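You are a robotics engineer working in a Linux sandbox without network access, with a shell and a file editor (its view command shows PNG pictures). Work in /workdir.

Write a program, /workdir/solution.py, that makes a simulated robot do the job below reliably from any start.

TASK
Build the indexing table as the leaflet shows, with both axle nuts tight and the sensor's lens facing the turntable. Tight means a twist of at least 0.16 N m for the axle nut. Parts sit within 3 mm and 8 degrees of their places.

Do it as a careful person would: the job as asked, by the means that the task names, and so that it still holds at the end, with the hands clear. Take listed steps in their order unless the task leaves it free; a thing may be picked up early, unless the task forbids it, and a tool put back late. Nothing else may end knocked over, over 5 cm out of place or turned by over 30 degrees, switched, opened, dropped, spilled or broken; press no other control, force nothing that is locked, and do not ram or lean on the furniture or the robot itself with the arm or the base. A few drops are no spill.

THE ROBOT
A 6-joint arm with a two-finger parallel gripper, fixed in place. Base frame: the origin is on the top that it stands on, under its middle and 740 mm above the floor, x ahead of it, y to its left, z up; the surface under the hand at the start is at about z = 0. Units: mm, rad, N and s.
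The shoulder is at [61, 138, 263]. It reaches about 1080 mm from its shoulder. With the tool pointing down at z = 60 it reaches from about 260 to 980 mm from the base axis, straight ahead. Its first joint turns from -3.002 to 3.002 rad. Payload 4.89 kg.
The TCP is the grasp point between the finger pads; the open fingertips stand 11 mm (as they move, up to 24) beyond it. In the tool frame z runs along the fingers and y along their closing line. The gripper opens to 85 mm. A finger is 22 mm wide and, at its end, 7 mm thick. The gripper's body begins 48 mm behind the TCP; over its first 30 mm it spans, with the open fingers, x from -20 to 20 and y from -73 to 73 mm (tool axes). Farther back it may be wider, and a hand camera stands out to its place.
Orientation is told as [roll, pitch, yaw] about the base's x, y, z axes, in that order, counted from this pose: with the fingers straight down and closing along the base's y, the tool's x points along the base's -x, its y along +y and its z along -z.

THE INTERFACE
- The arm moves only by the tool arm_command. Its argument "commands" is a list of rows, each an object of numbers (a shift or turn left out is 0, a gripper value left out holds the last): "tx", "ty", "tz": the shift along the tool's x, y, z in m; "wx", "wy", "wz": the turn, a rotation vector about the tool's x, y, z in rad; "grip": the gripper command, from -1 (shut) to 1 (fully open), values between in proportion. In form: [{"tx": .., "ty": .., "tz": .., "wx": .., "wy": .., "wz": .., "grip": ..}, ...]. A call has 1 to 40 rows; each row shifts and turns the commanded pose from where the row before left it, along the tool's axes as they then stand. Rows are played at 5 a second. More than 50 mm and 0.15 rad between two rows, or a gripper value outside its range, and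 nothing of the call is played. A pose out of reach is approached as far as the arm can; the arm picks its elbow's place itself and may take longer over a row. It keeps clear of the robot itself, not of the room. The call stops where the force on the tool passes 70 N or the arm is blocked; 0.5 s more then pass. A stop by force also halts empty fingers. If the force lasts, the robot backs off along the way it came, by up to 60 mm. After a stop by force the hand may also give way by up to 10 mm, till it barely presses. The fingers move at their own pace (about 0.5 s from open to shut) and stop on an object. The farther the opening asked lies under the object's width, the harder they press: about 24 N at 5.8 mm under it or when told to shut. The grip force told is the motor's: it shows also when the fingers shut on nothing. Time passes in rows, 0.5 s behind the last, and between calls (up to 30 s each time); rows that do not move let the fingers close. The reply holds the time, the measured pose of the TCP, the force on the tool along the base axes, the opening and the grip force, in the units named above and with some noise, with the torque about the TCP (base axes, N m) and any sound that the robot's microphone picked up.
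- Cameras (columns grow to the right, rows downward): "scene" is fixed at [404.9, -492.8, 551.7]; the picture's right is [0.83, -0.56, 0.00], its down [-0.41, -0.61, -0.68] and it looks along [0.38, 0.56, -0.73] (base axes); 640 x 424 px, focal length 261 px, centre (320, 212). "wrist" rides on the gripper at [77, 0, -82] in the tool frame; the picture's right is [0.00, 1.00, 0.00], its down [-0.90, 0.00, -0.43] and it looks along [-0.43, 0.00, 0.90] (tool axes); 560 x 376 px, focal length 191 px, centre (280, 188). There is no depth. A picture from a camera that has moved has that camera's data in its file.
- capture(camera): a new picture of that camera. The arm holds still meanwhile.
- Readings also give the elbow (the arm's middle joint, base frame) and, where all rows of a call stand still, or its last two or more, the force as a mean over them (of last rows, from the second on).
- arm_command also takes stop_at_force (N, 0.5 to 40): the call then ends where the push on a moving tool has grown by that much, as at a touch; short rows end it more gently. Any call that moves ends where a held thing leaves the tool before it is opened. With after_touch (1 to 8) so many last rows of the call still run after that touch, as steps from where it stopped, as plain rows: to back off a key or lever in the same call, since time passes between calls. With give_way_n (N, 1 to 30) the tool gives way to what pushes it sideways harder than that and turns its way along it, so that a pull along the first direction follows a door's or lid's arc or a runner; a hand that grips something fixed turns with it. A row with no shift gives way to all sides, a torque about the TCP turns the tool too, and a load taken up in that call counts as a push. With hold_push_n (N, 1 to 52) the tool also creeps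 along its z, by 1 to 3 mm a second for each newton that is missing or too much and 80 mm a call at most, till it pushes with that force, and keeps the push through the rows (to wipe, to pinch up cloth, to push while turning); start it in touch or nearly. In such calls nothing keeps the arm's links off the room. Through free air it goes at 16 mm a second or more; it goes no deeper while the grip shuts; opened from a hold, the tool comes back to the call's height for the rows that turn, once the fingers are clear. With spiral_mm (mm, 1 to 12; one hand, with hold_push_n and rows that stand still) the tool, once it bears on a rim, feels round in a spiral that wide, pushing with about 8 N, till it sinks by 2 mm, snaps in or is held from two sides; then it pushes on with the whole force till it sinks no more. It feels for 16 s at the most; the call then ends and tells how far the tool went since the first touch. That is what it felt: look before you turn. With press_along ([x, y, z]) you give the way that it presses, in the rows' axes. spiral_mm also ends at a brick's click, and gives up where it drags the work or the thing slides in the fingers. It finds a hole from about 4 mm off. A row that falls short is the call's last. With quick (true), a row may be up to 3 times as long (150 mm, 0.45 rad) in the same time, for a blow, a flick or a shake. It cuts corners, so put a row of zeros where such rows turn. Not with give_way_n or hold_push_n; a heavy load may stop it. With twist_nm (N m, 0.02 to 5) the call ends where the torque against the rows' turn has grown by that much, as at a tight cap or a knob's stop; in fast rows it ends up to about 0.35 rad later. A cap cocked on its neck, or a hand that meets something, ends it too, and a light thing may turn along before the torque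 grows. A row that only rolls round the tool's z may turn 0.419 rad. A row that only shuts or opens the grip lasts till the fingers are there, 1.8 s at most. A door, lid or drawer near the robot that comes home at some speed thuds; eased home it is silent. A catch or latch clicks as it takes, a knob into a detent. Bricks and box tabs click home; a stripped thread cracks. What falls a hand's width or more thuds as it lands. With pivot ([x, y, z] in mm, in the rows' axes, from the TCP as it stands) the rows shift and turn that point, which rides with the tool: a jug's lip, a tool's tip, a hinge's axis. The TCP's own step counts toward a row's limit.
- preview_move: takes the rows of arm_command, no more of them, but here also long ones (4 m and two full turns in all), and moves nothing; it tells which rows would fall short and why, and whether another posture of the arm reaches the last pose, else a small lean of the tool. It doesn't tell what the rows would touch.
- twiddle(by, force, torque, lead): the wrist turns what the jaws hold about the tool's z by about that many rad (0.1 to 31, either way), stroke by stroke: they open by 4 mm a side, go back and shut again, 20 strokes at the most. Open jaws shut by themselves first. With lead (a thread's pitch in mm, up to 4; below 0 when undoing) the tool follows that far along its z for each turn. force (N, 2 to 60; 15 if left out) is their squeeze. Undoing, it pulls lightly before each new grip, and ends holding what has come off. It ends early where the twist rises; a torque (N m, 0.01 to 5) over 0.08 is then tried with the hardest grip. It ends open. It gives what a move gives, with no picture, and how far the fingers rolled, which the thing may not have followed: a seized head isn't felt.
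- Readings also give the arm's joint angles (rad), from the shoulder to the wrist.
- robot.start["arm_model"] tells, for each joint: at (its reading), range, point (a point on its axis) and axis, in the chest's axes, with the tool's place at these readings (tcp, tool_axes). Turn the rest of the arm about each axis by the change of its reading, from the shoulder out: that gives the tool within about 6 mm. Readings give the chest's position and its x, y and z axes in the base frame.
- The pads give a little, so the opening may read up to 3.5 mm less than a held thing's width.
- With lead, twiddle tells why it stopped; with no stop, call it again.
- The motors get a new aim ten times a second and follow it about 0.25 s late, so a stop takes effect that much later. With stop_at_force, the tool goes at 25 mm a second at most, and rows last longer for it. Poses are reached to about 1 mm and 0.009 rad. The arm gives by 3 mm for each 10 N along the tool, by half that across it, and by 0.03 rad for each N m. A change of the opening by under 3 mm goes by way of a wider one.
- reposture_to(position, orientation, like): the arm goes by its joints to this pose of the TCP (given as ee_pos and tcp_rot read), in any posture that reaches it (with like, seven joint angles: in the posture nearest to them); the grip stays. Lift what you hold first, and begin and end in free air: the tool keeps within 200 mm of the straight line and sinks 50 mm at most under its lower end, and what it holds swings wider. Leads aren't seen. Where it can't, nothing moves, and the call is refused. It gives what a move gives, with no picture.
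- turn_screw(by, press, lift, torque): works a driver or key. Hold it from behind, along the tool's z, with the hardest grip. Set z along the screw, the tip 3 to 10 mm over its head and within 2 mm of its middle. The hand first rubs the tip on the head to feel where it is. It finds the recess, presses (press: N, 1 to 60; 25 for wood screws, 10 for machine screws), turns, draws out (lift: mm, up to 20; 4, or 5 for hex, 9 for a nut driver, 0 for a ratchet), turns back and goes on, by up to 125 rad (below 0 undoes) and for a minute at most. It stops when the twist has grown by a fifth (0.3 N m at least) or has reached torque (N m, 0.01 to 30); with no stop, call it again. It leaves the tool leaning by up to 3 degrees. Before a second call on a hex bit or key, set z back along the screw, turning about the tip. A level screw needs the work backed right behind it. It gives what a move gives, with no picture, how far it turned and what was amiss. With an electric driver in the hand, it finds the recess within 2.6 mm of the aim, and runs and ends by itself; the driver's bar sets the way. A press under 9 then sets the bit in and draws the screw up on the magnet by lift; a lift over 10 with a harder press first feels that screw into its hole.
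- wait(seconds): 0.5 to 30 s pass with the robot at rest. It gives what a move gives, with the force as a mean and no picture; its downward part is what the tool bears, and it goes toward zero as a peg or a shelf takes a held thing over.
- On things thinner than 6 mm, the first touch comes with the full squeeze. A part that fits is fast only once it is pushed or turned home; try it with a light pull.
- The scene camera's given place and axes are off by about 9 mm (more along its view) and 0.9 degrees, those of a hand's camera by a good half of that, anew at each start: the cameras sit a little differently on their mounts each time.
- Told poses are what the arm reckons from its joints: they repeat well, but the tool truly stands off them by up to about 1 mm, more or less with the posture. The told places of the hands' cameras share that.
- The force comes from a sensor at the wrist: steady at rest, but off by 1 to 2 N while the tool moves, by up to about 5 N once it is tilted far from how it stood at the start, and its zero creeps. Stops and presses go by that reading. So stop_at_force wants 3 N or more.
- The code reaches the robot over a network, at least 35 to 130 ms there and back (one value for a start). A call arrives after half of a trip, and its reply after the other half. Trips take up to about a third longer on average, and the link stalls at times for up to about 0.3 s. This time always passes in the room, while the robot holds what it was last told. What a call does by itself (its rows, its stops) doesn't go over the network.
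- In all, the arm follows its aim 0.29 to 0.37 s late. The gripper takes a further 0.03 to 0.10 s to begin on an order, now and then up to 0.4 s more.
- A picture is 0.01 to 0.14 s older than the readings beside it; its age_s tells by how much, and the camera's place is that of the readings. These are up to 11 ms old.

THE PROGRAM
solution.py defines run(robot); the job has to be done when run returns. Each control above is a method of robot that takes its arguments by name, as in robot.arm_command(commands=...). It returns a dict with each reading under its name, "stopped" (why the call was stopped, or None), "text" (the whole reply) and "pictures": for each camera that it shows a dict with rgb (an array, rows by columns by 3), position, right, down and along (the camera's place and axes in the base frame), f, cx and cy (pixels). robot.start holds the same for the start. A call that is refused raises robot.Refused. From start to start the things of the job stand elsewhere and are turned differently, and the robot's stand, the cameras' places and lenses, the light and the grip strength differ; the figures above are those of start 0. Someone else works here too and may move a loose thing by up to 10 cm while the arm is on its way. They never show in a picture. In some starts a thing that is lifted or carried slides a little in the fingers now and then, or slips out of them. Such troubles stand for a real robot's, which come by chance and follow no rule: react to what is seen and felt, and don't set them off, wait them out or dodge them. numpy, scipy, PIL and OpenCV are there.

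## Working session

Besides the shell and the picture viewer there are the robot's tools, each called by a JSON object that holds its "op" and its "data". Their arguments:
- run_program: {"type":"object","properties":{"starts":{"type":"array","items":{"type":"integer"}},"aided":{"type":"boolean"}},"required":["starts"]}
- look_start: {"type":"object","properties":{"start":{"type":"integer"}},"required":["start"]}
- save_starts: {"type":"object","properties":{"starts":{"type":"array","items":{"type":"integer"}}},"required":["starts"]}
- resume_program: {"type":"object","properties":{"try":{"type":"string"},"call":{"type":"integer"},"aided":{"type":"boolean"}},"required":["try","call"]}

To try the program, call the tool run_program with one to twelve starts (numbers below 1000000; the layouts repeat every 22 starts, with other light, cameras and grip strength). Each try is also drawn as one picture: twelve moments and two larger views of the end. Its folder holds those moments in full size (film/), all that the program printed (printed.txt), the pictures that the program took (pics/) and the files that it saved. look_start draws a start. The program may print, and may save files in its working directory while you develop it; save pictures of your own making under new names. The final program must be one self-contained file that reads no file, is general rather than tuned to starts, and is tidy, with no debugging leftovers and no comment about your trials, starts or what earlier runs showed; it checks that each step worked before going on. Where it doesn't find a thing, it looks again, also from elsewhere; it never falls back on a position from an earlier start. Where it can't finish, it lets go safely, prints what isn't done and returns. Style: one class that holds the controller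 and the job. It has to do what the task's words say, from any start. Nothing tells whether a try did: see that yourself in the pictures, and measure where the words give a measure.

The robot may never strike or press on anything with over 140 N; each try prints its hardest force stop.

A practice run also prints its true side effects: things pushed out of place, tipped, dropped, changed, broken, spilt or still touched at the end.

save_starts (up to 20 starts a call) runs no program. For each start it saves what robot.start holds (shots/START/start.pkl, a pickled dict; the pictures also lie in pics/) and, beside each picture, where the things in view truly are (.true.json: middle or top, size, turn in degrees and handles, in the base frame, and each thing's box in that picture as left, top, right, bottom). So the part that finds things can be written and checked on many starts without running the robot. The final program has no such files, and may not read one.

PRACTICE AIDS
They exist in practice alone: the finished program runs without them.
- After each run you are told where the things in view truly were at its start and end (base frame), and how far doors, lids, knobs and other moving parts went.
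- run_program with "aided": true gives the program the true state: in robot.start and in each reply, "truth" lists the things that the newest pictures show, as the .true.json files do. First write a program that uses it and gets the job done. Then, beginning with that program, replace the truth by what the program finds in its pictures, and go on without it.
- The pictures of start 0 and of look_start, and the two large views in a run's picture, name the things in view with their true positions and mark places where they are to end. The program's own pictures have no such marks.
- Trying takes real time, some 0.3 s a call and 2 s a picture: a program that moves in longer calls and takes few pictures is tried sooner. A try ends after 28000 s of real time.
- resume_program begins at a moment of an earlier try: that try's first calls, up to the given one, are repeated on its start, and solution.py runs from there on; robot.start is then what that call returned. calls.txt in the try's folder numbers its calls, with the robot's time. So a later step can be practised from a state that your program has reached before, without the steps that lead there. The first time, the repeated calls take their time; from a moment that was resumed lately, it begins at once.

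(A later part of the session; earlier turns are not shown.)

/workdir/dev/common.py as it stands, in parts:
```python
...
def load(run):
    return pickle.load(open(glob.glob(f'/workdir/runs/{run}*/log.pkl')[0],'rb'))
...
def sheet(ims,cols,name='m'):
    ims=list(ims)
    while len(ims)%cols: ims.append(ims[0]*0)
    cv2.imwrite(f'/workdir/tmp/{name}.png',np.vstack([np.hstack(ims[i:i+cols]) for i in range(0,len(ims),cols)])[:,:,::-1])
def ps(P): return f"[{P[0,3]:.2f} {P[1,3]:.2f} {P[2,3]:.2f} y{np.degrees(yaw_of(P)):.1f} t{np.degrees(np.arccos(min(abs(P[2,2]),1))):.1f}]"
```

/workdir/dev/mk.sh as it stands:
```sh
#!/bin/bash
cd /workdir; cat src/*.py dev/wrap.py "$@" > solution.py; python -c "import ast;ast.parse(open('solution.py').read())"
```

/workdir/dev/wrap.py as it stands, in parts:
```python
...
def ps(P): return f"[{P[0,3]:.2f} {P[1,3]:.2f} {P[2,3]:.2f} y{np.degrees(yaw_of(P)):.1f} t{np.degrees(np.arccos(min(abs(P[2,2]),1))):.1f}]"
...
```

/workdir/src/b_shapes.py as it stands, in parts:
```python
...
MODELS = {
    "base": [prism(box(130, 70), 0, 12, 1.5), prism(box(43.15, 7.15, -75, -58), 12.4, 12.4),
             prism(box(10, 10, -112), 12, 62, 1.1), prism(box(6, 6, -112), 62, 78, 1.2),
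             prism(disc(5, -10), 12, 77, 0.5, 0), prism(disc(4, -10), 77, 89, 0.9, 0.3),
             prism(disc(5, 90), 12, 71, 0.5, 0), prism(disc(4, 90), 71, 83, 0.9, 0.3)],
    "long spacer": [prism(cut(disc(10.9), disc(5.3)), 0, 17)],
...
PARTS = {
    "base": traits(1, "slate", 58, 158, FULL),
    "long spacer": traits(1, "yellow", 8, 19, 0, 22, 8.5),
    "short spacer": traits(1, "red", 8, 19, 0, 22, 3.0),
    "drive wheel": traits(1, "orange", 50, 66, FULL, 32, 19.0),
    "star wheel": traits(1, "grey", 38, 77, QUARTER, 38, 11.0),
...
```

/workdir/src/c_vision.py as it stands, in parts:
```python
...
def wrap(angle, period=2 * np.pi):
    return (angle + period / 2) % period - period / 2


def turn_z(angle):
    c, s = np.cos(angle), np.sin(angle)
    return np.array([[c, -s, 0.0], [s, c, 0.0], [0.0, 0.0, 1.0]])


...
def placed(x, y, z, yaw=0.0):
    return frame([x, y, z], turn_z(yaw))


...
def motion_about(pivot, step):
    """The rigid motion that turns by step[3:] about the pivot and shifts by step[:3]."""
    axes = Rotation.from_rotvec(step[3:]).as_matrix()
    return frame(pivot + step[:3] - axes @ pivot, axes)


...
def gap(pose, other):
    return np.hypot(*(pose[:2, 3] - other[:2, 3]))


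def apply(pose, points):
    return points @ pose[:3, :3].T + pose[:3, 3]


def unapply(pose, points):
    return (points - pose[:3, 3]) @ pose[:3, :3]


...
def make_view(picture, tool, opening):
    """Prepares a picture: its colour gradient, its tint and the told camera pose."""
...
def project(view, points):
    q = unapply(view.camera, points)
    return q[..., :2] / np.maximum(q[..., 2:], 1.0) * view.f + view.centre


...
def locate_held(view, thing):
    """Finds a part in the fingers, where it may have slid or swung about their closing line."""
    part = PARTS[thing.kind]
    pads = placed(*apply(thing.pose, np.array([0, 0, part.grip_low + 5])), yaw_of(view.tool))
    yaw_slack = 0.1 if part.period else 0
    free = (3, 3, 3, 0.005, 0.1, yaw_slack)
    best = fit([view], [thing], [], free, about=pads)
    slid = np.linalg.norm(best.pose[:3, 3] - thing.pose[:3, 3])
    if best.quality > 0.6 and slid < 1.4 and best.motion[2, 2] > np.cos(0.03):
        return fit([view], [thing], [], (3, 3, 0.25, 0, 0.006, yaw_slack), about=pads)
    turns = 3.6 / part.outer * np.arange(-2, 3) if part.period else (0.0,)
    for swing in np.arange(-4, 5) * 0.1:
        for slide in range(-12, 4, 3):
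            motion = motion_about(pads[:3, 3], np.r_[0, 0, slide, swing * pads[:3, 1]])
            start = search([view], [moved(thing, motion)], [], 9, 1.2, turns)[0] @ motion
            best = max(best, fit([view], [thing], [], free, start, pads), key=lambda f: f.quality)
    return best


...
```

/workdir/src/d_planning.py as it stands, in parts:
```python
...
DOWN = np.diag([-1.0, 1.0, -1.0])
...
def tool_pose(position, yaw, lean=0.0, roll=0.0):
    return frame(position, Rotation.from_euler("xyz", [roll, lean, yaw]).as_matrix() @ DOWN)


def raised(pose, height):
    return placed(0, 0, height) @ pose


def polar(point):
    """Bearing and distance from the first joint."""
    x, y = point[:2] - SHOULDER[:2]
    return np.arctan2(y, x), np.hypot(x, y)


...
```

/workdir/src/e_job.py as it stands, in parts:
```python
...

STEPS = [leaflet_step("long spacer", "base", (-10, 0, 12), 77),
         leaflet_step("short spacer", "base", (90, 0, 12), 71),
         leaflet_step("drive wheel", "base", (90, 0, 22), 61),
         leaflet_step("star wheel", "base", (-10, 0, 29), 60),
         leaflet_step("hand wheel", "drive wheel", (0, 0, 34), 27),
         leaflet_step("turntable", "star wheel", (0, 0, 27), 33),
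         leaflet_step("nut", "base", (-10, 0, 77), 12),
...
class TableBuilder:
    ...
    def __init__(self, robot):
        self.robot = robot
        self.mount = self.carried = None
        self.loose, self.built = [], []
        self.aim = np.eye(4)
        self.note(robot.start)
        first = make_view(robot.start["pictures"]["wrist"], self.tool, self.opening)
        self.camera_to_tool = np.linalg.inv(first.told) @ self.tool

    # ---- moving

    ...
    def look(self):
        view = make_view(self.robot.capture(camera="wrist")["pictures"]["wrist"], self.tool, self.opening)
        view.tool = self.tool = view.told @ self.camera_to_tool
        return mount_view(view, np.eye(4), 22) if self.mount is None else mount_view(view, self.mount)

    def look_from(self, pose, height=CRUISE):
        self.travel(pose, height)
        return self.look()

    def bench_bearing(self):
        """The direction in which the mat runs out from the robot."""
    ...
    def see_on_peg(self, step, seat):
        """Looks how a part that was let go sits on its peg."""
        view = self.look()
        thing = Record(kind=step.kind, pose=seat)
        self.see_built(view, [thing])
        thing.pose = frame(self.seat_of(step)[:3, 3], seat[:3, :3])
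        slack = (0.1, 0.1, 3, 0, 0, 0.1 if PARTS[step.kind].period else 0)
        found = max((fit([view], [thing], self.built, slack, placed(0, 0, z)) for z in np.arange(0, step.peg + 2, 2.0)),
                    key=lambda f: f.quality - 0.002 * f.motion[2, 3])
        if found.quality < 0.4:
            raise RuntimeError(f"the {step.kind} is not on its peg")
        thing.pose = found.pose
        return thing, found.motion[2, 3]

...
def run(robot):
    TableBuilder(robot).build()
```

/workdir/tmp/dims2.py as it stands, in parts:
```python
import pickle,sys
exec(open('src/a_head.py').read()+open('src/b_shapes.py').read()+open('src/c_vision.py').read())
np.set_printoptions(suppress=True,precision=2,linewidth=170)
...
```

```bash
cd /workdir; python - <<'E'
s=open('src/e_job.py').read()
s=s.replace('''        self.camera_to_tool = np.linalg.inv(first.told) @ self.tool
''','''        self.camera_to_tool = np.linalg.inv(first.told) @ self.tool
        self.bearing = self.bench_bearing()
''')
open('src/e_job.py','w').write(s)
E
cat > dev/mock.py <<'E'
# kinematic mock: python dev/mock.py START [event ...]
exec(open('/workdir/dev/common.py').read()); truths0=truths
exec(open('/workdir/dev/wrap.py').read())
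COL={'base':(95,98,112),'long spacer':(200,170,60),'short spacer':(180,50,60),'drive wheel':(215,115,50),'star wheel':(215,215,205),'hand wheel':(40,90,180),'turntable':(160,160,152),'nut':(200,200,192),'nest':(45,45,44),'sensor':(210,170,40)}
def loops(s):
    if not hasattr(s,'loops'):
        xs,ys=np.arange(-135,135,.2),np.arange(-80,80,.2)
        s.loops=[np.c_[xs[l[:,0,0]],ys[l[:,0,1]]] for l in (cv2.approxPolyDP(l,.7,True) for l in cv2.findContours((s.shape(*np.meshgrid(xs,ys))<.1-s.bevel*.7).astype('uint8'),cv2.RETR_LIST,1)[0])]
    return s.loops
class Mock:
    class Refused(Exception): pass
    def __init__(s,n,events):
        s.start=pickle.load(open(f'/workdir/shots/{n}/start.pkl','rb')); s.T=[]; s.events=events
        for f in glob.glob(f'/workdir/shots/{n}/**/*.true.json',recursive=True):
            s.T+=[t for t in truths0(json.load(open(f))) if all(gap(t.pose,o.pose)>5 for o in s.T)]
        s.P=tool_pose(s.start['ee_pos'],*s.start['tcp_rot'][::-1]); s.w=85; s.h=None; s.t=0; s.pic=s.start['pictures']['wrist']; s.mz=0; s.grabs=0
        s.c=np.linalg.inv(s.P)@make_view(s.pic,s.P,85).told; s.base=[t for t in s.T if t.kind=='base'][0]
    def reply(s,stopped=None):
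        return dict(stopped=stopped,text='',time_s=s.t,ee_pos=s.P[:3,3].round(1).tolist(),tcp_rot=Rotation.from_matrix(s.P[:3,:3]@DOWN).as_euler('xyz').round(3).tolist(),contact_force=[0,0,0],moment=[0,0,s.mz],grip_width=round(s.w,1),grasp_force=0)
    def floor(s,t):
        if t.pose[2,2]<.9:
            lo=min(apply(t.pose,np.c_[o.xy,np.full(len(o.xy),z)])[:,2].min() for o in MODELS[t.kind] for z in(o.low,o.high)); return t.pose[2,3]-lo
        for st in STEPS:
            if st.kind==t.kind:
                p=apply([o for o in s.T if o.kind==st.onto][0].pose,np.array(st.seat,float)); d=np.hypot(*(p[:2]-t.pose[:2,3]))
                if d<2: return p[2]+(7-getattr(t,'screwed',0) if t.kind=='nut' else 0)
                if d<12: return p[2]+st.peg
        return 0
    def arm_command(s,commands,**kw):
        assert 1<=len(commands)<=40; json.dumps([commands,kw])
        for r in commands:
            v=np.array([r.get(k,0) for k in('tx','ty','tz','wx','wy','wz')])*[1000,1000,1000,1,1,1]; s.t+=.2
            assert np.linalg.norm(v[:3])<=50 and np.linalg.norm(v[3:])<=.15,r
            s.P=s.P@motion_about(np.zeros(3),v); s.mz=.22*(v[5]>0 and s.h is not None)
            if s.h:
                s.h.pose=s.P@s.held; d=s.floor(s.h)-s.h.pose[2,3]
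                if d>0.3 and v[:3].any(): s.P=raised(s.P,d); s.h.pose=s.P@s.held; return s.reply('force')
                if s.h.pose[2,3]>60 and s.grabs in s.events: s.events.pop(s.grabs)(s)
            if 'grip' in r:
                w=(r['grip']+1)*42.5
                if w>s.w and s.h:
                    t=s.h; s.h=None; k=abs(t.pose[2,:3]).argmax(); a=t.pose[:3,k]*np.sign(t.pose[2,k])
                    t.pose=motion_about(t.pose[:3,3],np.r_[0,0,0,np.cross(a,[0,0,1])])@t.pose; t.pose=raised(t.pose,s.floor(t)-t.pose[2,3])
                elif not s.h:
                    for t in s.T:
                        c=unapply(s.P,apply(t.pose,np.array([0,0,PARTS[t.kind].grip_low+4])))
                        if w<PARTS[t.kind].width<s.w and abs(c[0])<12 and abs(c[1])<10 and -10<c[2]<26:
                            s.h=t; s.held=np.linalg.inv(s.P)@t.pose; s.held[1,3]-=c[1]; s.grabs+=1
                s.w=PARTS[s.h.kind].width if s.h else w
        s.t+=.5; return s.reply()
    def wait(s,seconds): s.t+=seconds; s.mz=0; return s.reply()
    def twiddle(s,by,force,torque,lead):
        t=min((t for t in s.T if t.kind=='nut'),key=lambda t:gap(t.pose,s.P)); d=np.clip(by/6.28*lead,-getattr(t,'screwed',0),7-getattr(t,'screwed',0))
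        t.screwed=getattr(t,'screwed',0)+d; t.pose=raised(t.pose,-d); s.P=raised(s.P,-d); s.w=44
        return s.reply('twist' if t.screwed>6.99 else None)
    def capture(s,camera):
        told=s.P@s.c; v=Record(camera=told@motion_about(np.zeros(3),np.r_[3,-4,6,.005,-.004,.003]),f=s.pic['f']*2,centre=np.array([559.5,375.5]))
        im=np.full((752,1120,3),(110,108,100),'uint8')
        def poly(L,c):
            if all((unapply(v.camera,l)[:,2]>5).all() for l in L): cv2.fillPoly(im,[(project(v,l)*16).round().astype('int32') for l in L],tuple(map(float,c)),shift=4)
        M=placed(*s.base.pose[:2,3],0,round(polar(s.base.pose[:3,3])[0]/1.57)*np.pi/2)
        for x in range(-500,500,50):
            for y in range(-300,200,50): poly([apply(M,np.array([[x,y,0],[x+51,y,0],[x+51,y+51,0],[x,y+51,0.]]))],(98,116,102))
        S=[]
        for t in s.T:
            for o in MODELS[t.kind]:
                zs=np.r_[np.arange(o.low,o.high,.7),o.high]
                for z in zs:
                    c=np.array(COL[t.kind])*(1 if z==o.high or z==0 and t.pose[2,2]<.5 else .7) if o.high>o.low else (230,230,220) if t.kind=='base' else (15,15,15)
                    if t.kind=='base' and z>12.5: c=np.array((170,170,160))*(1 if z==o.high else .7)
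                    eye=unapply(t.pose,v.camera[:3,3])[2]
                    S.append((t.pose[2,3]+z+.01*(o.high==o.low) if t.pose[2,2]>.9 else t.pose[2,3]+20-.01*abs(z+.01*(o.high==o.low)-eye),[apply(t.pose,np.c_[l,np.full(len(l),z)]) for l in loops(o)],c))
        for _,L,c in sorted(S,key=lambda e:e[0]): poly(L,c)
        im=cv2.resize(im,(560,376),interpolation=cv2.INTER_AREA)
        return dict(pictures=dict(wrist=dict(s.pic,rgb=im,position=told[:3,3],right=told[:3,0],down=told[:3,1],along=told[:3,2])))
def drop(pose):
    def f(s): s.h.pose=pose(s); s.h=None; s.w=0
    return f
def slide(*v):
    def f(s): s.held=motion_about(np.array([0,0,18.]),np.array(v,float))@s.held
    return f
os.chdir('/workdir/tmp'); m=Mock(int(sys.argv[1]),eval(sys.argv[2]) if len(sys.argv)>2 else {}); run(m)
for t in m.T: print('END',t.kind,ps(np.linalg.inv(m.base.pose)@t.pose))
E
(python dev/mock.py 0 "{3:slide(3,0,4,0,.1,0),1:slide(-2,0,3,0,-.15,0)}" > tmp/mock0.txt 2>&1 & python dev/mock.py 3 > tmp/mock3.txt 2>&1; wait); grep -h -A14 Traceback tmp/mock?.txt; grep -h 'Trying\|REAL\|END\|TORQUE' tmp/mock?.txt; grep see_carried tmp/mock0.txt | head -4
```

```text
Traceback (most recent call last):
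  File "<string>", line 62, in run
  File "<string>", line 1112, in build
  File "<string>", line 1105, in persist
  File "<string>", line 802, in survey
RuntimeError: the base is not to be seen

REAL 2.3998799324035645 calls 27







--
Traceback (most recent call last):
  File "<string>", line 62, in run
  File "<string>", line 1112, in build
  File "<string>", line 1105, in persist
  File "<string>", line 802, in survey
RuntimeError: the base is not to be seen

REAL 2.4104268550872803 calls 27







Trying again: the base is not to be seen.
Trying again: the base is not to be seen.
REAL 2.3998799324035645 calls 27
END base [0.00 0.00 0.00 y-0.0 t0.0]
END short spacer [255.69 -77.47 0.00 y54.0 t0.0]
END long spacer [156.67 -134.75 0.00 y26.0 t0.0]
END drive wheel [296.07 22.63 0.00 y-5.0 t0.0]
END star wheel [-290.64 -148.95 0.00 y25.0 t0.0]
END turntable [-260.12 52.55 0.00 y16.0 t0.0]
END hand wheel [398.83 -127.98 0.00 y67.0 t0.0]
END nest [-50.12 -178.15 0.00 y-11.0 t0.0]
END nest [-164.19 -124.15 0.00 y-177.0 t0.0]
END nest [253.87 -181.46 0.00 y-171.0 t0.0]
END nest [27.98 -173.51 0.00 y-160.0 t0.0]
END sensor [-130.51 127.33 0.00 y-32.0 t0.0]
END nut [142.03 -228.51 0.00 y37.0 t0.0]
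END nut [189.92 -63.32 0.00 y-106.0 t0.0]
Trying again: the base is not to be seen.
Trying again: the base is not to be seen.
REAL 2.4104268550872803 calls 27
END base [-0.00 0.00 0.00 y-0.0 t0.0]
END short spacer [-172.88 -106.00 0.00 y106.0 t0.0]
END long spacer [139.06 -169.45 0.00 y-50.0 t0.0]
END drive wheel [256.68 113.35 0.00 y5.0 t0.0]
END star wheel [-302.87 -161.74 0.00 y17.0 t0.0]
END turntable [-253.07 55.43 0.00 y15.0 t0.0]
END hand wheel [413.97 -5.23 0.00 y-164.0 t0.0]
END nest [-35.05 -174.41 0.00 y159.0 t0.0]
END nest [226.91 -121.98 0.00 y-79.0 t0.0]
END nest [212.05 1.30 0.00 y67.0 t0.0]
END nest [-183.18 -180.83 0.00 y81.0 t0.0]
END sensor [61.43 130.20 0.00 y21.0 t0.0]
END nut [427.51 -146.48 0.00 y-169.0 t0.0]
END nut [292.57 -256.15 0.00 y8.0 t0.0]
```

```bash
cd /workdir; sed -i 's/(95,98,112)/(80,83,87)/' dev/mock.py; cat > dev/mocks.sh <<'E'
#!/bin/bash
cd /workdir; export OMP_NUM_THREADS=1
(python dev/mock.py $1 "${2:-dict()}" > tmp/mockA.txt 2>&1 & python dev/mock.py $3 "${4:-dict()}" > tmp/mockB.txt 2>&1; wait)
for f in tmp/mock[AB].txt; do grep -A18 Traceback $f | grep -v '^$'; grep 'Trying\|REAL\|Not done\|Done' $f; grep END $f | sed 's/END //; s/\.[0-9]*//g' | tr '\n' ' '; echo; done
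E
chmod +x dev/mocks.sh; dev/mocks.sh 0 "{3:slide(3,0,4,0,.1,0),1:slide(-2,0,3,0,-.15,0)}" 3; grep see_carried tmp/mockA.txt | head -4
```

```text
Traceback (most recent call last):
  File "<string>", line 62, in run
  File "<string>", line 1114, in build
  File "<string>", line 1105, in persist
  File "<string>", line 1114, in <lambda>
  File "<string>", line 1061, in fit_part
  File "<string>", line 1033, in place
RuntimeError: the sensor sits 2 mm too high
REAL 38.80875110626221 calls 335
Trying again: the sensor sits 2 mm too high.
Trying again: the sensor sits 2 mm too high.
Trying again: the sensor sits 3 mm too high.
Trying again: the sensor sits 2 mm too high.
Trying again: the sensor sits 2 mm too high.
REAL 38.80875110626221 calls 335
base [0 0 0 y-0 t0] short spacer [90 0 12 y55 t0] long spacer [-9 0 12 y42 t0] drive wheel [90 -0 22 y5 t0] star wheel [-10 0 29 y89 t0] turntable [-10 -0 56 y0 t0] hand wheel [90 -0 56 y95 t0] nest [-10 50 62 y-39 t0] nest [-9 -50 62 y154 t0] nest [-60 -0 62 y-154 t0] nest [40 -0 62 y-144 t0] sensor [-111 0 62 y0 t0] nut [90 -0 71 y18 t0] nut [-10 -0 77 y-139 t0] 
Traceback (most recent call last):
  File "<string>", line 62, in run
  File "<string>", line 1114, in build
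  File "<string>", line 1105, in persist
  File "<string>", line 1114, in <lambda>
  File "<string>", line 1061, in fit_part
  File "<string>", line 1033, in place
RuntimeError: the sensor sits 2 mm too high
REAL 33.96681523323059 calls 335
Trying again: the sensor sits 2 mm too high.
Trying again: the sensor sits 2 mm too high.
Trying again: the sensor sits 3 mm too high.
Trying again: the sensor sits 2 mm too high.
Trying again: the sensor sits 2 mm too high.
REAL 33.96681523323059 calls 335
base [-0 0 0 y-0 t0] short spacer [90 0 12 y137 t0] long spacer [-9 0 12 y-48 t0] drive wheel [90 -0 22 y-0 t0] star wheel [-10 0 29 y90 t0] turntable [-10 0 56 y0 t0] hand wheel [90 0 56 y179 t0] nest [-10 -50 62 y159 t0] nest [-9 50 62 y-108 t0] nest [40 -0 62 y82 t0] nest [-60 0 62 y111 t0] sensor [-111 -0 62 y-0 t0] nut [90 -0 71 y157 t0] nut [-9 -0 77 y-25 t0] 
    FIT see_carried long spacer q0.93 n40 [488.50 73.34 107.94 y16.1 t7.1] d[ 3.35 -0.49 -2.51] dy0.2 
    FIT see_carried short spacer q0.93 n40 [584.98 75.68 104.44 y0.9 t0.0] d[-0.03 -0.07 -0.  ] dy0.0 
    FIT see_carried drive wheel q0.85 n87 [580.37 75.48 100.37 y-4.6 t5.7] d[-5.43 -0.16 -4.  ] dy-5.6 
    FIT see_carried star wheel q0.84 n105 [485.88 73.88 110.46 y91.0 t0.0] d[ 0.09 -0.01 -0.02] dy0.0 
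```

```bash
cd /workdir; python - <<'E'
s=open('src/c_vision.py').read()
s=s.replace('''    turns = 3.6 / part.outer * np.arange(-2, 3) if part.period else (0.0,)
''','').replace("[], 9, 1.2, turns)[0] @ motion","[], 9, 1.2)[0] @ motion")
open('src/c_vision.py','w').write(s)
s=open('src/e_job.py').read()
s=s.replace('''        """Looks how a part that was let go sits on its peg."""
        view = self.look()
''','''        """Looks from the side how high a part that was let go sits on its peg."""
        aside = turn_z(self.bearing) @ [0, -60, max(135 - self.tool[2, 3], 0)]
        view = self.look_from(placed(*aside) @ self.tool, 135)
''')
open('src/e_job.py','w').write(s)
E
dev/mocks.sh 1 "" 2; dev/mk.sh
```

```text
REAL 29.538296937942505 calls 275
base [0 0 0 y0 t0] short spacer [90 0 12 y38 t0] long spacer [-9 0 12 y-63 t0] drive wheel [90 0 22 y0 t0] star wheel [-10 0 29 y90 t0] turntable [-10 0 56 y0 t0] hand wheel [90 0 56 y-90 t0] nest [-9 -50 62 y-39 t0] nest [40 -0 62 y-137 t0] nest [-60 0 62 y-148 t0] nest [-9 50 62 y26 t0] sensor [-113 -0 62 y0 t0] nut [90 0 71 y-12 t0] nut [-9 -0 77 y148 t0] 
Trying again: the nut does not go home.
REAL 32.65770435333252 calls 299
base [0 0 0 y0 t0] short spacer [90 0 12 y-59 t0] long spacer [-10 0 12 y-161 t0] drive wheel [90 0 22 y0 t0] star wheel [-9 0 29 y90 t0] turntable [-9 0 56 y0 t0] hand wheel [90 0 56 y-179 t0] nest [-60 -0 62 y-79 t0] nest [40 -0 62 y-39 t0] nest [-9 -50 62 y175 t0] nest [-10 50 62 y-6 t0] sensor [-111 0 62 y-0 t0] nut [-10 -0 77 y-159 t0] nut [90 -0 71 y32 t0] 
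```

{"op": "run_program", "data": {"starts": [1,2,3,4], "aided": true}}

```text
start 1: the program ran to its end; ended at 1100 s after 390 calls; force stops 0; side effects: ix nest2 is still touched; picture: runs/013_start1/film.png
truly, at the start (base frame, mm): indexer base middle [105.0, 480.0, 45.0], turned 90.0 degrees; short spacer middle [207.0, 844.0, 5.0], turned 128.0 degrees; long spacer middle [249.0, 667.0, 9.0], turned 26.0 degrees; drive wheel middle [11.0, 744.0, 24.0], turned 132.0 degrees; star wheel middle [268.0, 208.0, 23.0], turned 96.0 degrees; turntable middle [23.0, 233.0, 10.0], turned 108.0 degrees; hand wheel middle [287.0, 868.0, 7.0], turned -18.0 degrees; workpiece nest middle [298.0, 503.0, 8.0], turned 95.0 degrees; workpiece nest middle [-44.0, 457.0, 8.0], turned 13.0 degrees; workpiece nest middle [320.0, 599.0, 8.0], turned -73.0 degrees; workpiece nest middle [109.0, 881.0, 8.0], turned -168.0 degrees; optical sensor middle [208.0, 615.0, 14.0], turned -115.0 degrees; axle nut middle [157.0, 789.0, 7.0], turned 112.0 degrees; axle nut middle [154.0, 680.0, 7.0], turned -72.0 degrees; leaflet middle [-203.0, 461.0, 133.0], turned 86.0 degrees
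truly, at the end (base frame, mm): indexer base middle [105.0, 480.0, 45.0], turned 90.0 degrees; drive wheel middle [105.0, 581.0, 46.0], turned 91.0 degrees; turntable middle [105.0, 470.0, 67.0], turned 91.0 degrees; hand wheel middle [105.0, 570.0, 63.0], turned 1.0 degrees; workpiece nest middle [155.0, 471.0, 71.0], turned 81.0 degrees; workpiece nest middle [105.0, 520.0, 68.0], turned 30.0 degrees; workpiece nest middle [99.0, 519.0, 84.0], turned 48.0 degrees; workpiece nest middle [109.0, 881.0, 8.0], turned -168.0 degrees; optical sensor middle [208.0, 615.0, 14.0], turned -115.0 degrees; axle nut middle [105.0, 570.0, 78.0], turned 111.0 degrees; axle nut middle [105.0, 470.0, 84.0], turned -87.0 degrees; leaflet middle [-203.0, 461.0, 133.0], turned 86.0 degrees

start 2: the program ran to its end; ended at 901 s after 333 calls; force stops 0; side effects: none; picture: runs/013_start2/film.png
truly, at the start (base frame, mm): indexer base middle [205.0, 480.0, 45.0], turned 90.0 degrees; short spacer middle [318.0, 869.0, 5.0], turned 31.0 degrees; long spacer middle [357.0, 540.0, 9.0], turned -87.0 degrees; drive wheel middle [49.0, 822.0, 24.0], turned 14.0 degrees; star wheel middle [331.0, 251.0, 23.0], turned 121.0 degrees; turntable middle [129.0, 208.0, 10.0], turned 109.0 degrees; hand wheel middle [194.0, 727.0, 7.0], turned -96.0 degrees; workpiece nest middle [408.0, 443.0, 8.0], turned -4.0 degrees; workpiece nest middle [69.0, 362.0, 8.0], turned 51.0 degrees; workpiece nest middle [366.0, 375.0, 8.0], turned -95.0 degrees; workpiece nest middle [405.0, 670.0, 8.0], turned 114.0 degrees; optical sensor middle [67.0, 513.0, 14.0], turned 64.0 degrees; axle nut middle [244.0, 790.0, 7.0], turned -20.0 degrees; axle nut middle [345.0, 790.0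, 7.0], turned 157.0 degrees; leaflet middle [-100.0, 433.0, 133.0], turned 92.0 degrees
truly, at the end (base frame, mm): indexer base middle [205.0, 480.0, 45.0], turned 90.0 degrees; drive wheel middle [205.0, 581.0, 46.0], turned 90.0 degrees; turntable middle [205.0, 470.0, 66.0], turned 88.0 degrees; hand wheel middle [205.0, 569.0, 63.0], turned -90.0 degrees; workpiece nest middle [204.0, 420.0, 70.0], turned 38.0 degrees; workpiece nest middle [207.0, 520.0, 70.0], turned 50.0 degrees; workpiece nest middle [255.0, 468.0, 70.0], turned -96.0 degrees; workpiece nest middle [155.0, 471.0, 70.0], turned 82.0 degrees; optical sensor middle [205.0, 370.0, 76.0], turned 90.0 degrees; axle nut middle [205.0, 470.0, 84.0], turned -24.0 degrees; axle nut middle [205.0, 570.0, 78.0], turned 166.0 degrees; leaflet middle [-100.0, 433.0, 133.0], turned 92.0 degrees

start 3: the program ran to its end; ended at 849 s after 314 calls; force stops 0; side effects: none; picture: runs/013_start3/film.png
truly, at the start (base frame, mm): indexer base middle [192.0, 489.0, 45.0], turned 91.0 degrees; short spacer middle [301.0, 318.0, 5.0], turned -163.0 degrees; long spacer middle [359.0, 631.0, 9.0], turned 41.0 degrees; drive wheel middle [73.0, 755.0, 24.0], turned 96.0 degrees; star wheel middle [359.0, 189.0, 23.0], turned 108.0 degrees; turntable middle [141.0, 235.0, 10.0], turned 106.0 degrees; hand wheel middle [190.0, 903.0, 7.0], turned -73.0 degrees; workpiece nest middle [367.0, 457.0, 8.0], turned -110.0 degrees; workpiece nest middle [310.0, 718.0, 8.0], turned 12.0 degrees; workpiece nest middle [187.0, 701.0, 8.0], turned 158.0 degrees; workpiece nest middle [376.0, 309.0, 8.0], turned 172.0 degrees; optical sensor middle [60.0, 550.0, 14.0], turned 112.0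 degrees; axle nut middle [331.0, 919.0, 7.0], turned -78.0 degrees; axle nut middle [443.0, 786.0, 7.0], turned 99.0 degrees; leaflet middle [-108.0, 383.0, 133.0], turned 93.0 degrees
truly, at the end (base frame, mm): indexer base middle [192.0, 489.0, 45.0], turned 91.0 degrees; drive wheel middle [190.0, 591.0, 46.0], turned 91.0 degrees; star wheel middle [192.0, 479.0, 52.0], turned -179.0 degrees; turntable middle [192.0, 479.0, 66.0], turned 89.0 degrees; hand wheel middle [190.0, 579.0, 63.0], turned -89.0 degrees; workpiece nest middle [242.0, 478.0, 70.0], turned -109.0 degrees; workpiece nest middle [142.0, 479.0, 70.0], turned -19.0 degrees; workpiece nest middle [193.0, 529.0, 70.0], turned 172.0 degrees; workpiece nest middle [191.0, 429.0, 70.0], turned -144.0 degrees; optical sensor middle [194.0, 379.0, 76.0], turned 91.0 degrees; axle nut middle [190.0, 579.0, 78.0], turned -77.0 degrees; axle nut middle [192.0, 479.0, 84.0], turned -21.0 degrees; leaflet middle [-108.0, 383.0, 133.0], turned 93.0 degrees

start 4: the program ran to its end; ended at 824 s after 294 calls; force stops 0; side effects: none; picture: runs/013_start4/film.png
truly, at the start (base frame, mm): indexer base middle [218.0, 498.0, 45.0], turned 87.0 degrees; short spacer middle [416.0, 687.0, 5.0], turned -168.0 degrees; long spacer middle [249.0, 668.0, 9.0], turned -32.0 degrees; drive wheel middle [119.0, 835.0, 24.0], turned 16.0 degrees; star wheel middle [335.0, 219.0, 23.0], turned 101.0 degrees; turntable middle [129.0, 226.0, 10.0], turned 111.0 degrees; hand wheel middle [326.0, 775.0, 7.0], turned -142.0 degrees; workpiece nest middle [402.0, 447.0, 8.0], turned -99.0 degrees; workpiece nest middle [351.0, 542.0, 8.0], turned -168.0 degrees; workpiece nest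 middle [101.0, 687.0, 8.0], turned -179.0 degrees; workpiece nest middle [431.0, 527.0, 8.0], turned -141.0 degrees; optical sensor middle [65.0, 445.0, 14.0], turned -86.0 degrees; axle nut middle [289.0, 892.0, 7.0], turned -8.0 degrees; axle nut middle [339.0, 611.0, 7.0], turned 40.0 degrees
truly, at the end (base frame, mm): indexer base middle [218.0, 497.0, 45.0], turned 87.0 degrees; drive wheel middle [222.0, 599.0, 46.0], turned 88.0 degrees; turntable middle [217.0, 488.0, 66.0], turned 87.0 degrees; hand wheel middle [221.0, 587.0, 63.0], turned -93.0 degrees; workpiece nest middle [213.0, 438.0, 70.0], turned -72.0 degrees; workpiece nest middle [267.0, 485.0, 70.0], turned 173.0 degrees; workpiece nest middle [220.0, 538.0, 70.0], turned 177.0 degrees; workpiece nest middle [167.0, 491.0, 70.0], turned -129.0 degrees; optical sensor middle [212.0, 388.0, 76.0], turned 88.0 degrees; axle nut middle [222.0, 587.0, 78.0], turned -10.0 degrees; axle nut middle [217.0, 487.0, 84.0], turned -37.0 degrees; leaflet middle [-80.0, 503.0, 133.0], turned 90.0 degrees
```

```bash
cd /workdir; cat > dev/sum.sh <<'E'
#!/bin/bash
for d in /workdir/runs/$1*; do echo == $d; grep -h -A22 'Traceback' $d/printed.txt | grep -v '^$\|~~\|\^\^' | tail -6; grep -h "^#\|${2:-NONE}\|Trying\|TORQUE\|REAL\|thud\|crack\|Not done\|Done" $d/printed.txt | awk '/^#/{n=$1;next}{print n,$0}' | cut -c1-170; done
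E
chmod +x dev/sum.sh; dev/sum.sh 013 PEG
```

```text
== /workdir/runs/013_start1
  File "solution.py", line 1028, in place
    self.push_home(seat[2, 3] + rests)
  File "solution.py", line 1009, in push_home
    raise RuntimeError(f"the {self.carried.kind} does not go home")
RuntimeError: the nest does not go home
REAL 1182.5247602462769 calls 390
#42     PEG long spacer h-0.91 [105.05 469.38 9.79 y-0.0 t0.0] TRUE [105.00 470.00 12.00 y26.0 t0.0] 0
#60     PEG short spacer h-0.84 [104.87 569.53 9.87 y-0.0 t0.0] TRUE [105.00 570.00 12.00 y129.0 t0.0] 0
#80     PEG drive wheel h-0.19 [104.86 569.45 20.51 y89.9 t0.0] TRUE [105.00 569.60 22.00 y90.0 t0.0] 0
#98     PEG star wheel h0.35 [105.01 469.37 28.07 y89.7 t0.0] TRUE [105.00 470.00 29.00 y180.0 t0.0] 0
#115     PEG hand wheel h0.52 [105.22 569.25 55.30 y0.0 t0.0] TRUE [105.00 570.00 56.00 y0.0 t0.0] 0
#137     PEG turntable h0.70 [105.13 469.44 55.49 y-0.8 t0.0] TRUE [105.00 471.00 56.00 y90.0 t0.0] 0
#153     PEG nut h7.02 [104.74 469.45 82.88 y-14.9 t0.0] TRUE [105.00 470.00 85.00 y-87.0 t0.0] 0
#180     PEG nut h1.50 [104.53 469.36 77.37 y89.9 t0.0] TRUE [105.00 470.00 77.00 y-87.0 t0.0] 0
#180 TORQUE 0.36000000000000004 1.5009897341174656
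#201     PEG nut h7.11 [105.05 569.59 76.95 y-0.3 t0.0] TRUE [105.00 570.00 79.00 y111.0 t0.0] 0
#232     PEG nut h-0.76 [105.06 569.67 69.09 y89.6 t0.0] TRUE [105.00 570.00 71.00 y111.0 t0.0] 0
#232 TORQUE 0.30000000000000004 -0.7622351992228172
#250     PEG nest h-1.83 [154.95 469.25 59.01 y-15.4 t0.0] TRUE [154.00 469.00 62.00 y80.0 t0.0] 0
#266 Trying again: the nest is not on its peg.
#287 Trying again: the nest does not go home.
#312 Trying again: the nest does not go home.
#338 Trying again: the nest does not go home.
#364 Trying again: the nest does not go home.
#390 REAL 1182.5247602462769 calls 390
== /workdir/runs/013_start2
#42     PEG long spacer h-1.00 [205.24 470.01 9.87 y15.0 t0.0] TRUE [205.00 470.00 12.00 y-72.0 t0.0] 0
#60     PEG short spacer h-1.32 [205.26 570.18 9.58 y0.0 t0.0] TRUE [205.00 570.00 12.00 y31.0 t0.0] 0
#66 Trying again: the drive wheel is not between the fingers.
#69 Trying again: the drive wheel is no longer where it was.
#91     PEG drive wheel h0.79 [205.63 569.93 21.70 y89.1 t0.0] TRUE [205.00 569.60 22.00 y90.0 t0.0] 0
#109     PEG star wheel h-0.09 [205.23 469.80 27.84 y89.9 t0.0] TRUE [205.00 470.00 29.00 y180.0 t0.0] 0
#125     PEG hand wheel h-0.53 [205.33 569.70 54.42 y-0.0 t0.0] TRUE [206.00 569.00 56.00 y-90.0 t0.0] 0
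#142     PEG turntable h-0.47 [205.25 469.91 54.49 y-0.9 t0.0] TRUE [206.00 470.00 56.00 y89.0 t0.0] 0
#163     PEG nut h6.87 [205.29 470.28 82.78 y-15.0 t0.0] TRUE [205.00 470.00 85.00 y-32.0 t0.0] 0
#196     PEG nut h-0.82 [205.38 470.01 75.04 y89.8 t0.0] TRUE [205.00 470.00 77.00 y-24.0 t0.0] 0
#196 TORQUE 0.22999999999999998 -0.8221613442815519
#213     PEG nut h7.29 [205.16 570.07 77.21 y0.1 t0.0] TRUE [205.00 570.00 79.00 y157.0 t0.0] 0
#242     PEG nut h-0.01 [205.05 570.26 69.92 y90.1 t0.0] TRUE [205.00 570.00 71.00 y166.0 t0.0] 0
#242 TORQUE 0.18 -0.007831375763548618
#258     PEG nest h-0.98 [255.09 469.88 59.88 y-0.3 t0.0] TRUE [255.00 469.00 62.00 y-95.0 t0.0] 0
#278     PEG nest h-0.49 [206.86 519.68 60.38 y-0.9 t0.0] TRUE [207.00 519.00 62.00 y50.0 t0.0] 0
#295     PEG nest h-0.71 [203.26 420.19 60.13 y42.8 t0.0] TRUE [203.00 420.00 62.00 y38.0 t0.0] 0
#313     PEG nest h-0.64 [155.17 471.50 60.13 y-31.9 t0.0] TRUE [155.00 471.00 62.00 y82.0 t0.0] 0
#332     PEG sensor h-0.67 [204.64 367.94 60.10 y89.9 t0.0] TRUE [205.00 368.00 62.00 y90.0 t0.0] 0
#333 REAL 650.5024993419647 calls 333
== /workdir/runs/013_start3
#38     PEG long spacer h-1.16 [192.38 479.60 10.06 y0.9 t0.0] TRUE [192.00 479.00 12.00 y42.0 t0.0] 0
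#54     PEG short spacer h-0.31 [191.01 580.12 10.92 y31.0 t0.0] TRUE [191.00 579.00 12.00 y-133.0 t0.0] 0
#70     PEG drive wheel h0.23 [191.25 579.91 21.47 y90.7 t0.0] TRUE [191.20 579.60 22.00 y91.0 t0.0] 0
#88     PEG star wheel h0.72 [192.38 479.62 28.98 y90.8 t0.0] TRUE [192.00 479.00 29.00 y-179.0 t0.0] 0
#107     PEG hand wheel h-0.02 [190.97 579.73 55.29 y0.5 t0.0] TRUE [191.00 579.00 56.00 y-89.0 t0.0] 0
#129     PEG turntable h-0.40 [192.42 479.70 54.92 y1.5 t0.0] TRUE [193.00 479.00 56.00 y90.0 t0.0] 0
#152     PEG nut h7.39 [193.01 479.23 83.70 y-119.4 t0.0] TRUE [192.00 479.00 85.00 y-21.0 t0.0] 0
#178     PEG nut h-0.25 [192.58 479.22 76.06 y90.5 t0.0] TRUE [192.00 479.00 77.00 y-21.0 t0.0] 0
#178 TORQUE 0.32 -0.2507935432646299
#195     PEG nut h7.42 [190.86 579.58 77.74 y1.0 t0.0] TRUE [191.00 579.00 79.00 y-77.0 t0.0] 0
#221     PEG nut h0.20 [190.43 579.55 70.53 y90.9 t0.0] TRUE [190.00 579.00 71.00 y-77.0 t0.0] 0
#221 TORQUE 0.3 0.19539869233741722
#237     PEG nest h-2.42 [242.37 480.37 58.88 y1.1 t0.0] TRUE [242.00 479.00 62.00 y-108.0 t0.0] 0
#257     PEG nest h-0.16 [192.71 529.33 61.10 y15.3 t0.0] TRUE [192.00 528.00 62.00 y173.0 t0.0] 0
#277     PEG nest h-0.85 [191.47 429.34 60.37 y44.3 t0.0] TRUE [191.00 429.00 62.00 y-144.0 t0.0] 0
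#293     PEG nest h-1.89 [142.00 480.34 59.35 y-30.6 t0.0] TRUE [142.00 479.00 62.00 y-19.0 t0.0] 0
#313     PEG sensor h-0.23 [193.69 377.24 61.02 y91.1 t0.0] TRUE [194.03 377.00 62.00 y91.0 t0.0] 0
#314 REAL 606.903199672699 calls 314
== /workdir/runs/013_start4
#38     PEG long spacer h-0.86 [217.10 487.02 10.30 y-62.6 t0.0] TRUE [217.00 487.00 12.00 y-94.0 t0.0] 0
#56     PEG short spacer h-1.08 [222.11 586.93 10.09 y27.3 t0.0] TRUE [222.00 588.00 12.00 y-140.0 t0.0] 0
#73     PEG drive wheel h0.30 [222.34 586.77 21.48 y87.0 t0.0] TRUE [222.60 587.61 22.00 y88.0 t0.0] 0
#89     PEG star wheel h0.56 [217.22 486.94 28.75 y87.1 t0.0] TRUE [217.00 488.00 29.00 y177.0 t0.0] 0
#105     PEG hand wheel h0.38 [221.82 586.93 55.62 y87.4 t0.0] TRUE [222.00 588.00 56.00 y-93.0 t0.0] 0
#122     PEG turntable h0.02 [217.36 487.10 55.26 y-3.5 t0.0] TRUE [217.00 488.00 56.00 y87.0 t0.0] 0
#138     PEG nut h6.62 [217.14 487.05 82.86 y-77.6 t0.0] TRUE [217.00 488.00 85.00 y-37.0 t0.0] 0
#164     PEG nut h-0.94 [216.92 486.86 75.29 y87.4 t0.0] TRUE [217.00 487.00 77.00 y-37.0 t0.0] 0
#164 TORQUE 0.32 -0.938958174087791
#182     PEG nut h6.98 [221.48 587.11 77.23 y-2.7 t0.0] TRUE [222.00 587.00 79.00 y-10.0 t0.0] 0
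#207     PEG nut h-0.50 [221.38 587.24 69.72 y87.2 t0.0] TRUE [222.00 587.00 71.00 y-10.0 t0.0] 0
#207 TORQUE 0.32999999999999996 -0.4986584195667533
#223     PEG nest h-0.94 [266.87 484.22 60.21 y-18.0 t0.0] TRUE [267.00 485.00 62.00 y174.0 t0.0] 0
#239     PEG nest h0.88 [220.13 536.85 62.01 y-3.3 t0.0] TRUE [219.00 538.00 62.00 y178.0 t0.0] 0
#257     PEG nest h-0.05 [213.41 437.13 61.06 y26.3 t0.0] TRUE [213.00 438.00 62.00 y-72.0 t0.0] 0
#274     PEG nest h-0.50 [166.56 490.71 60.57 y11.6 t0.0] TRUE [167.00 491.00 62.00 y-129.0 t0.0] 0
#293     PEG sensor h0.95 [212.32 385.37 61.97 y88.0 t0.0] TRUE [211.93 386.00 62.00 y88.0 t0.0] 0
#294 REAL 592.2340586185455 calls 294
```

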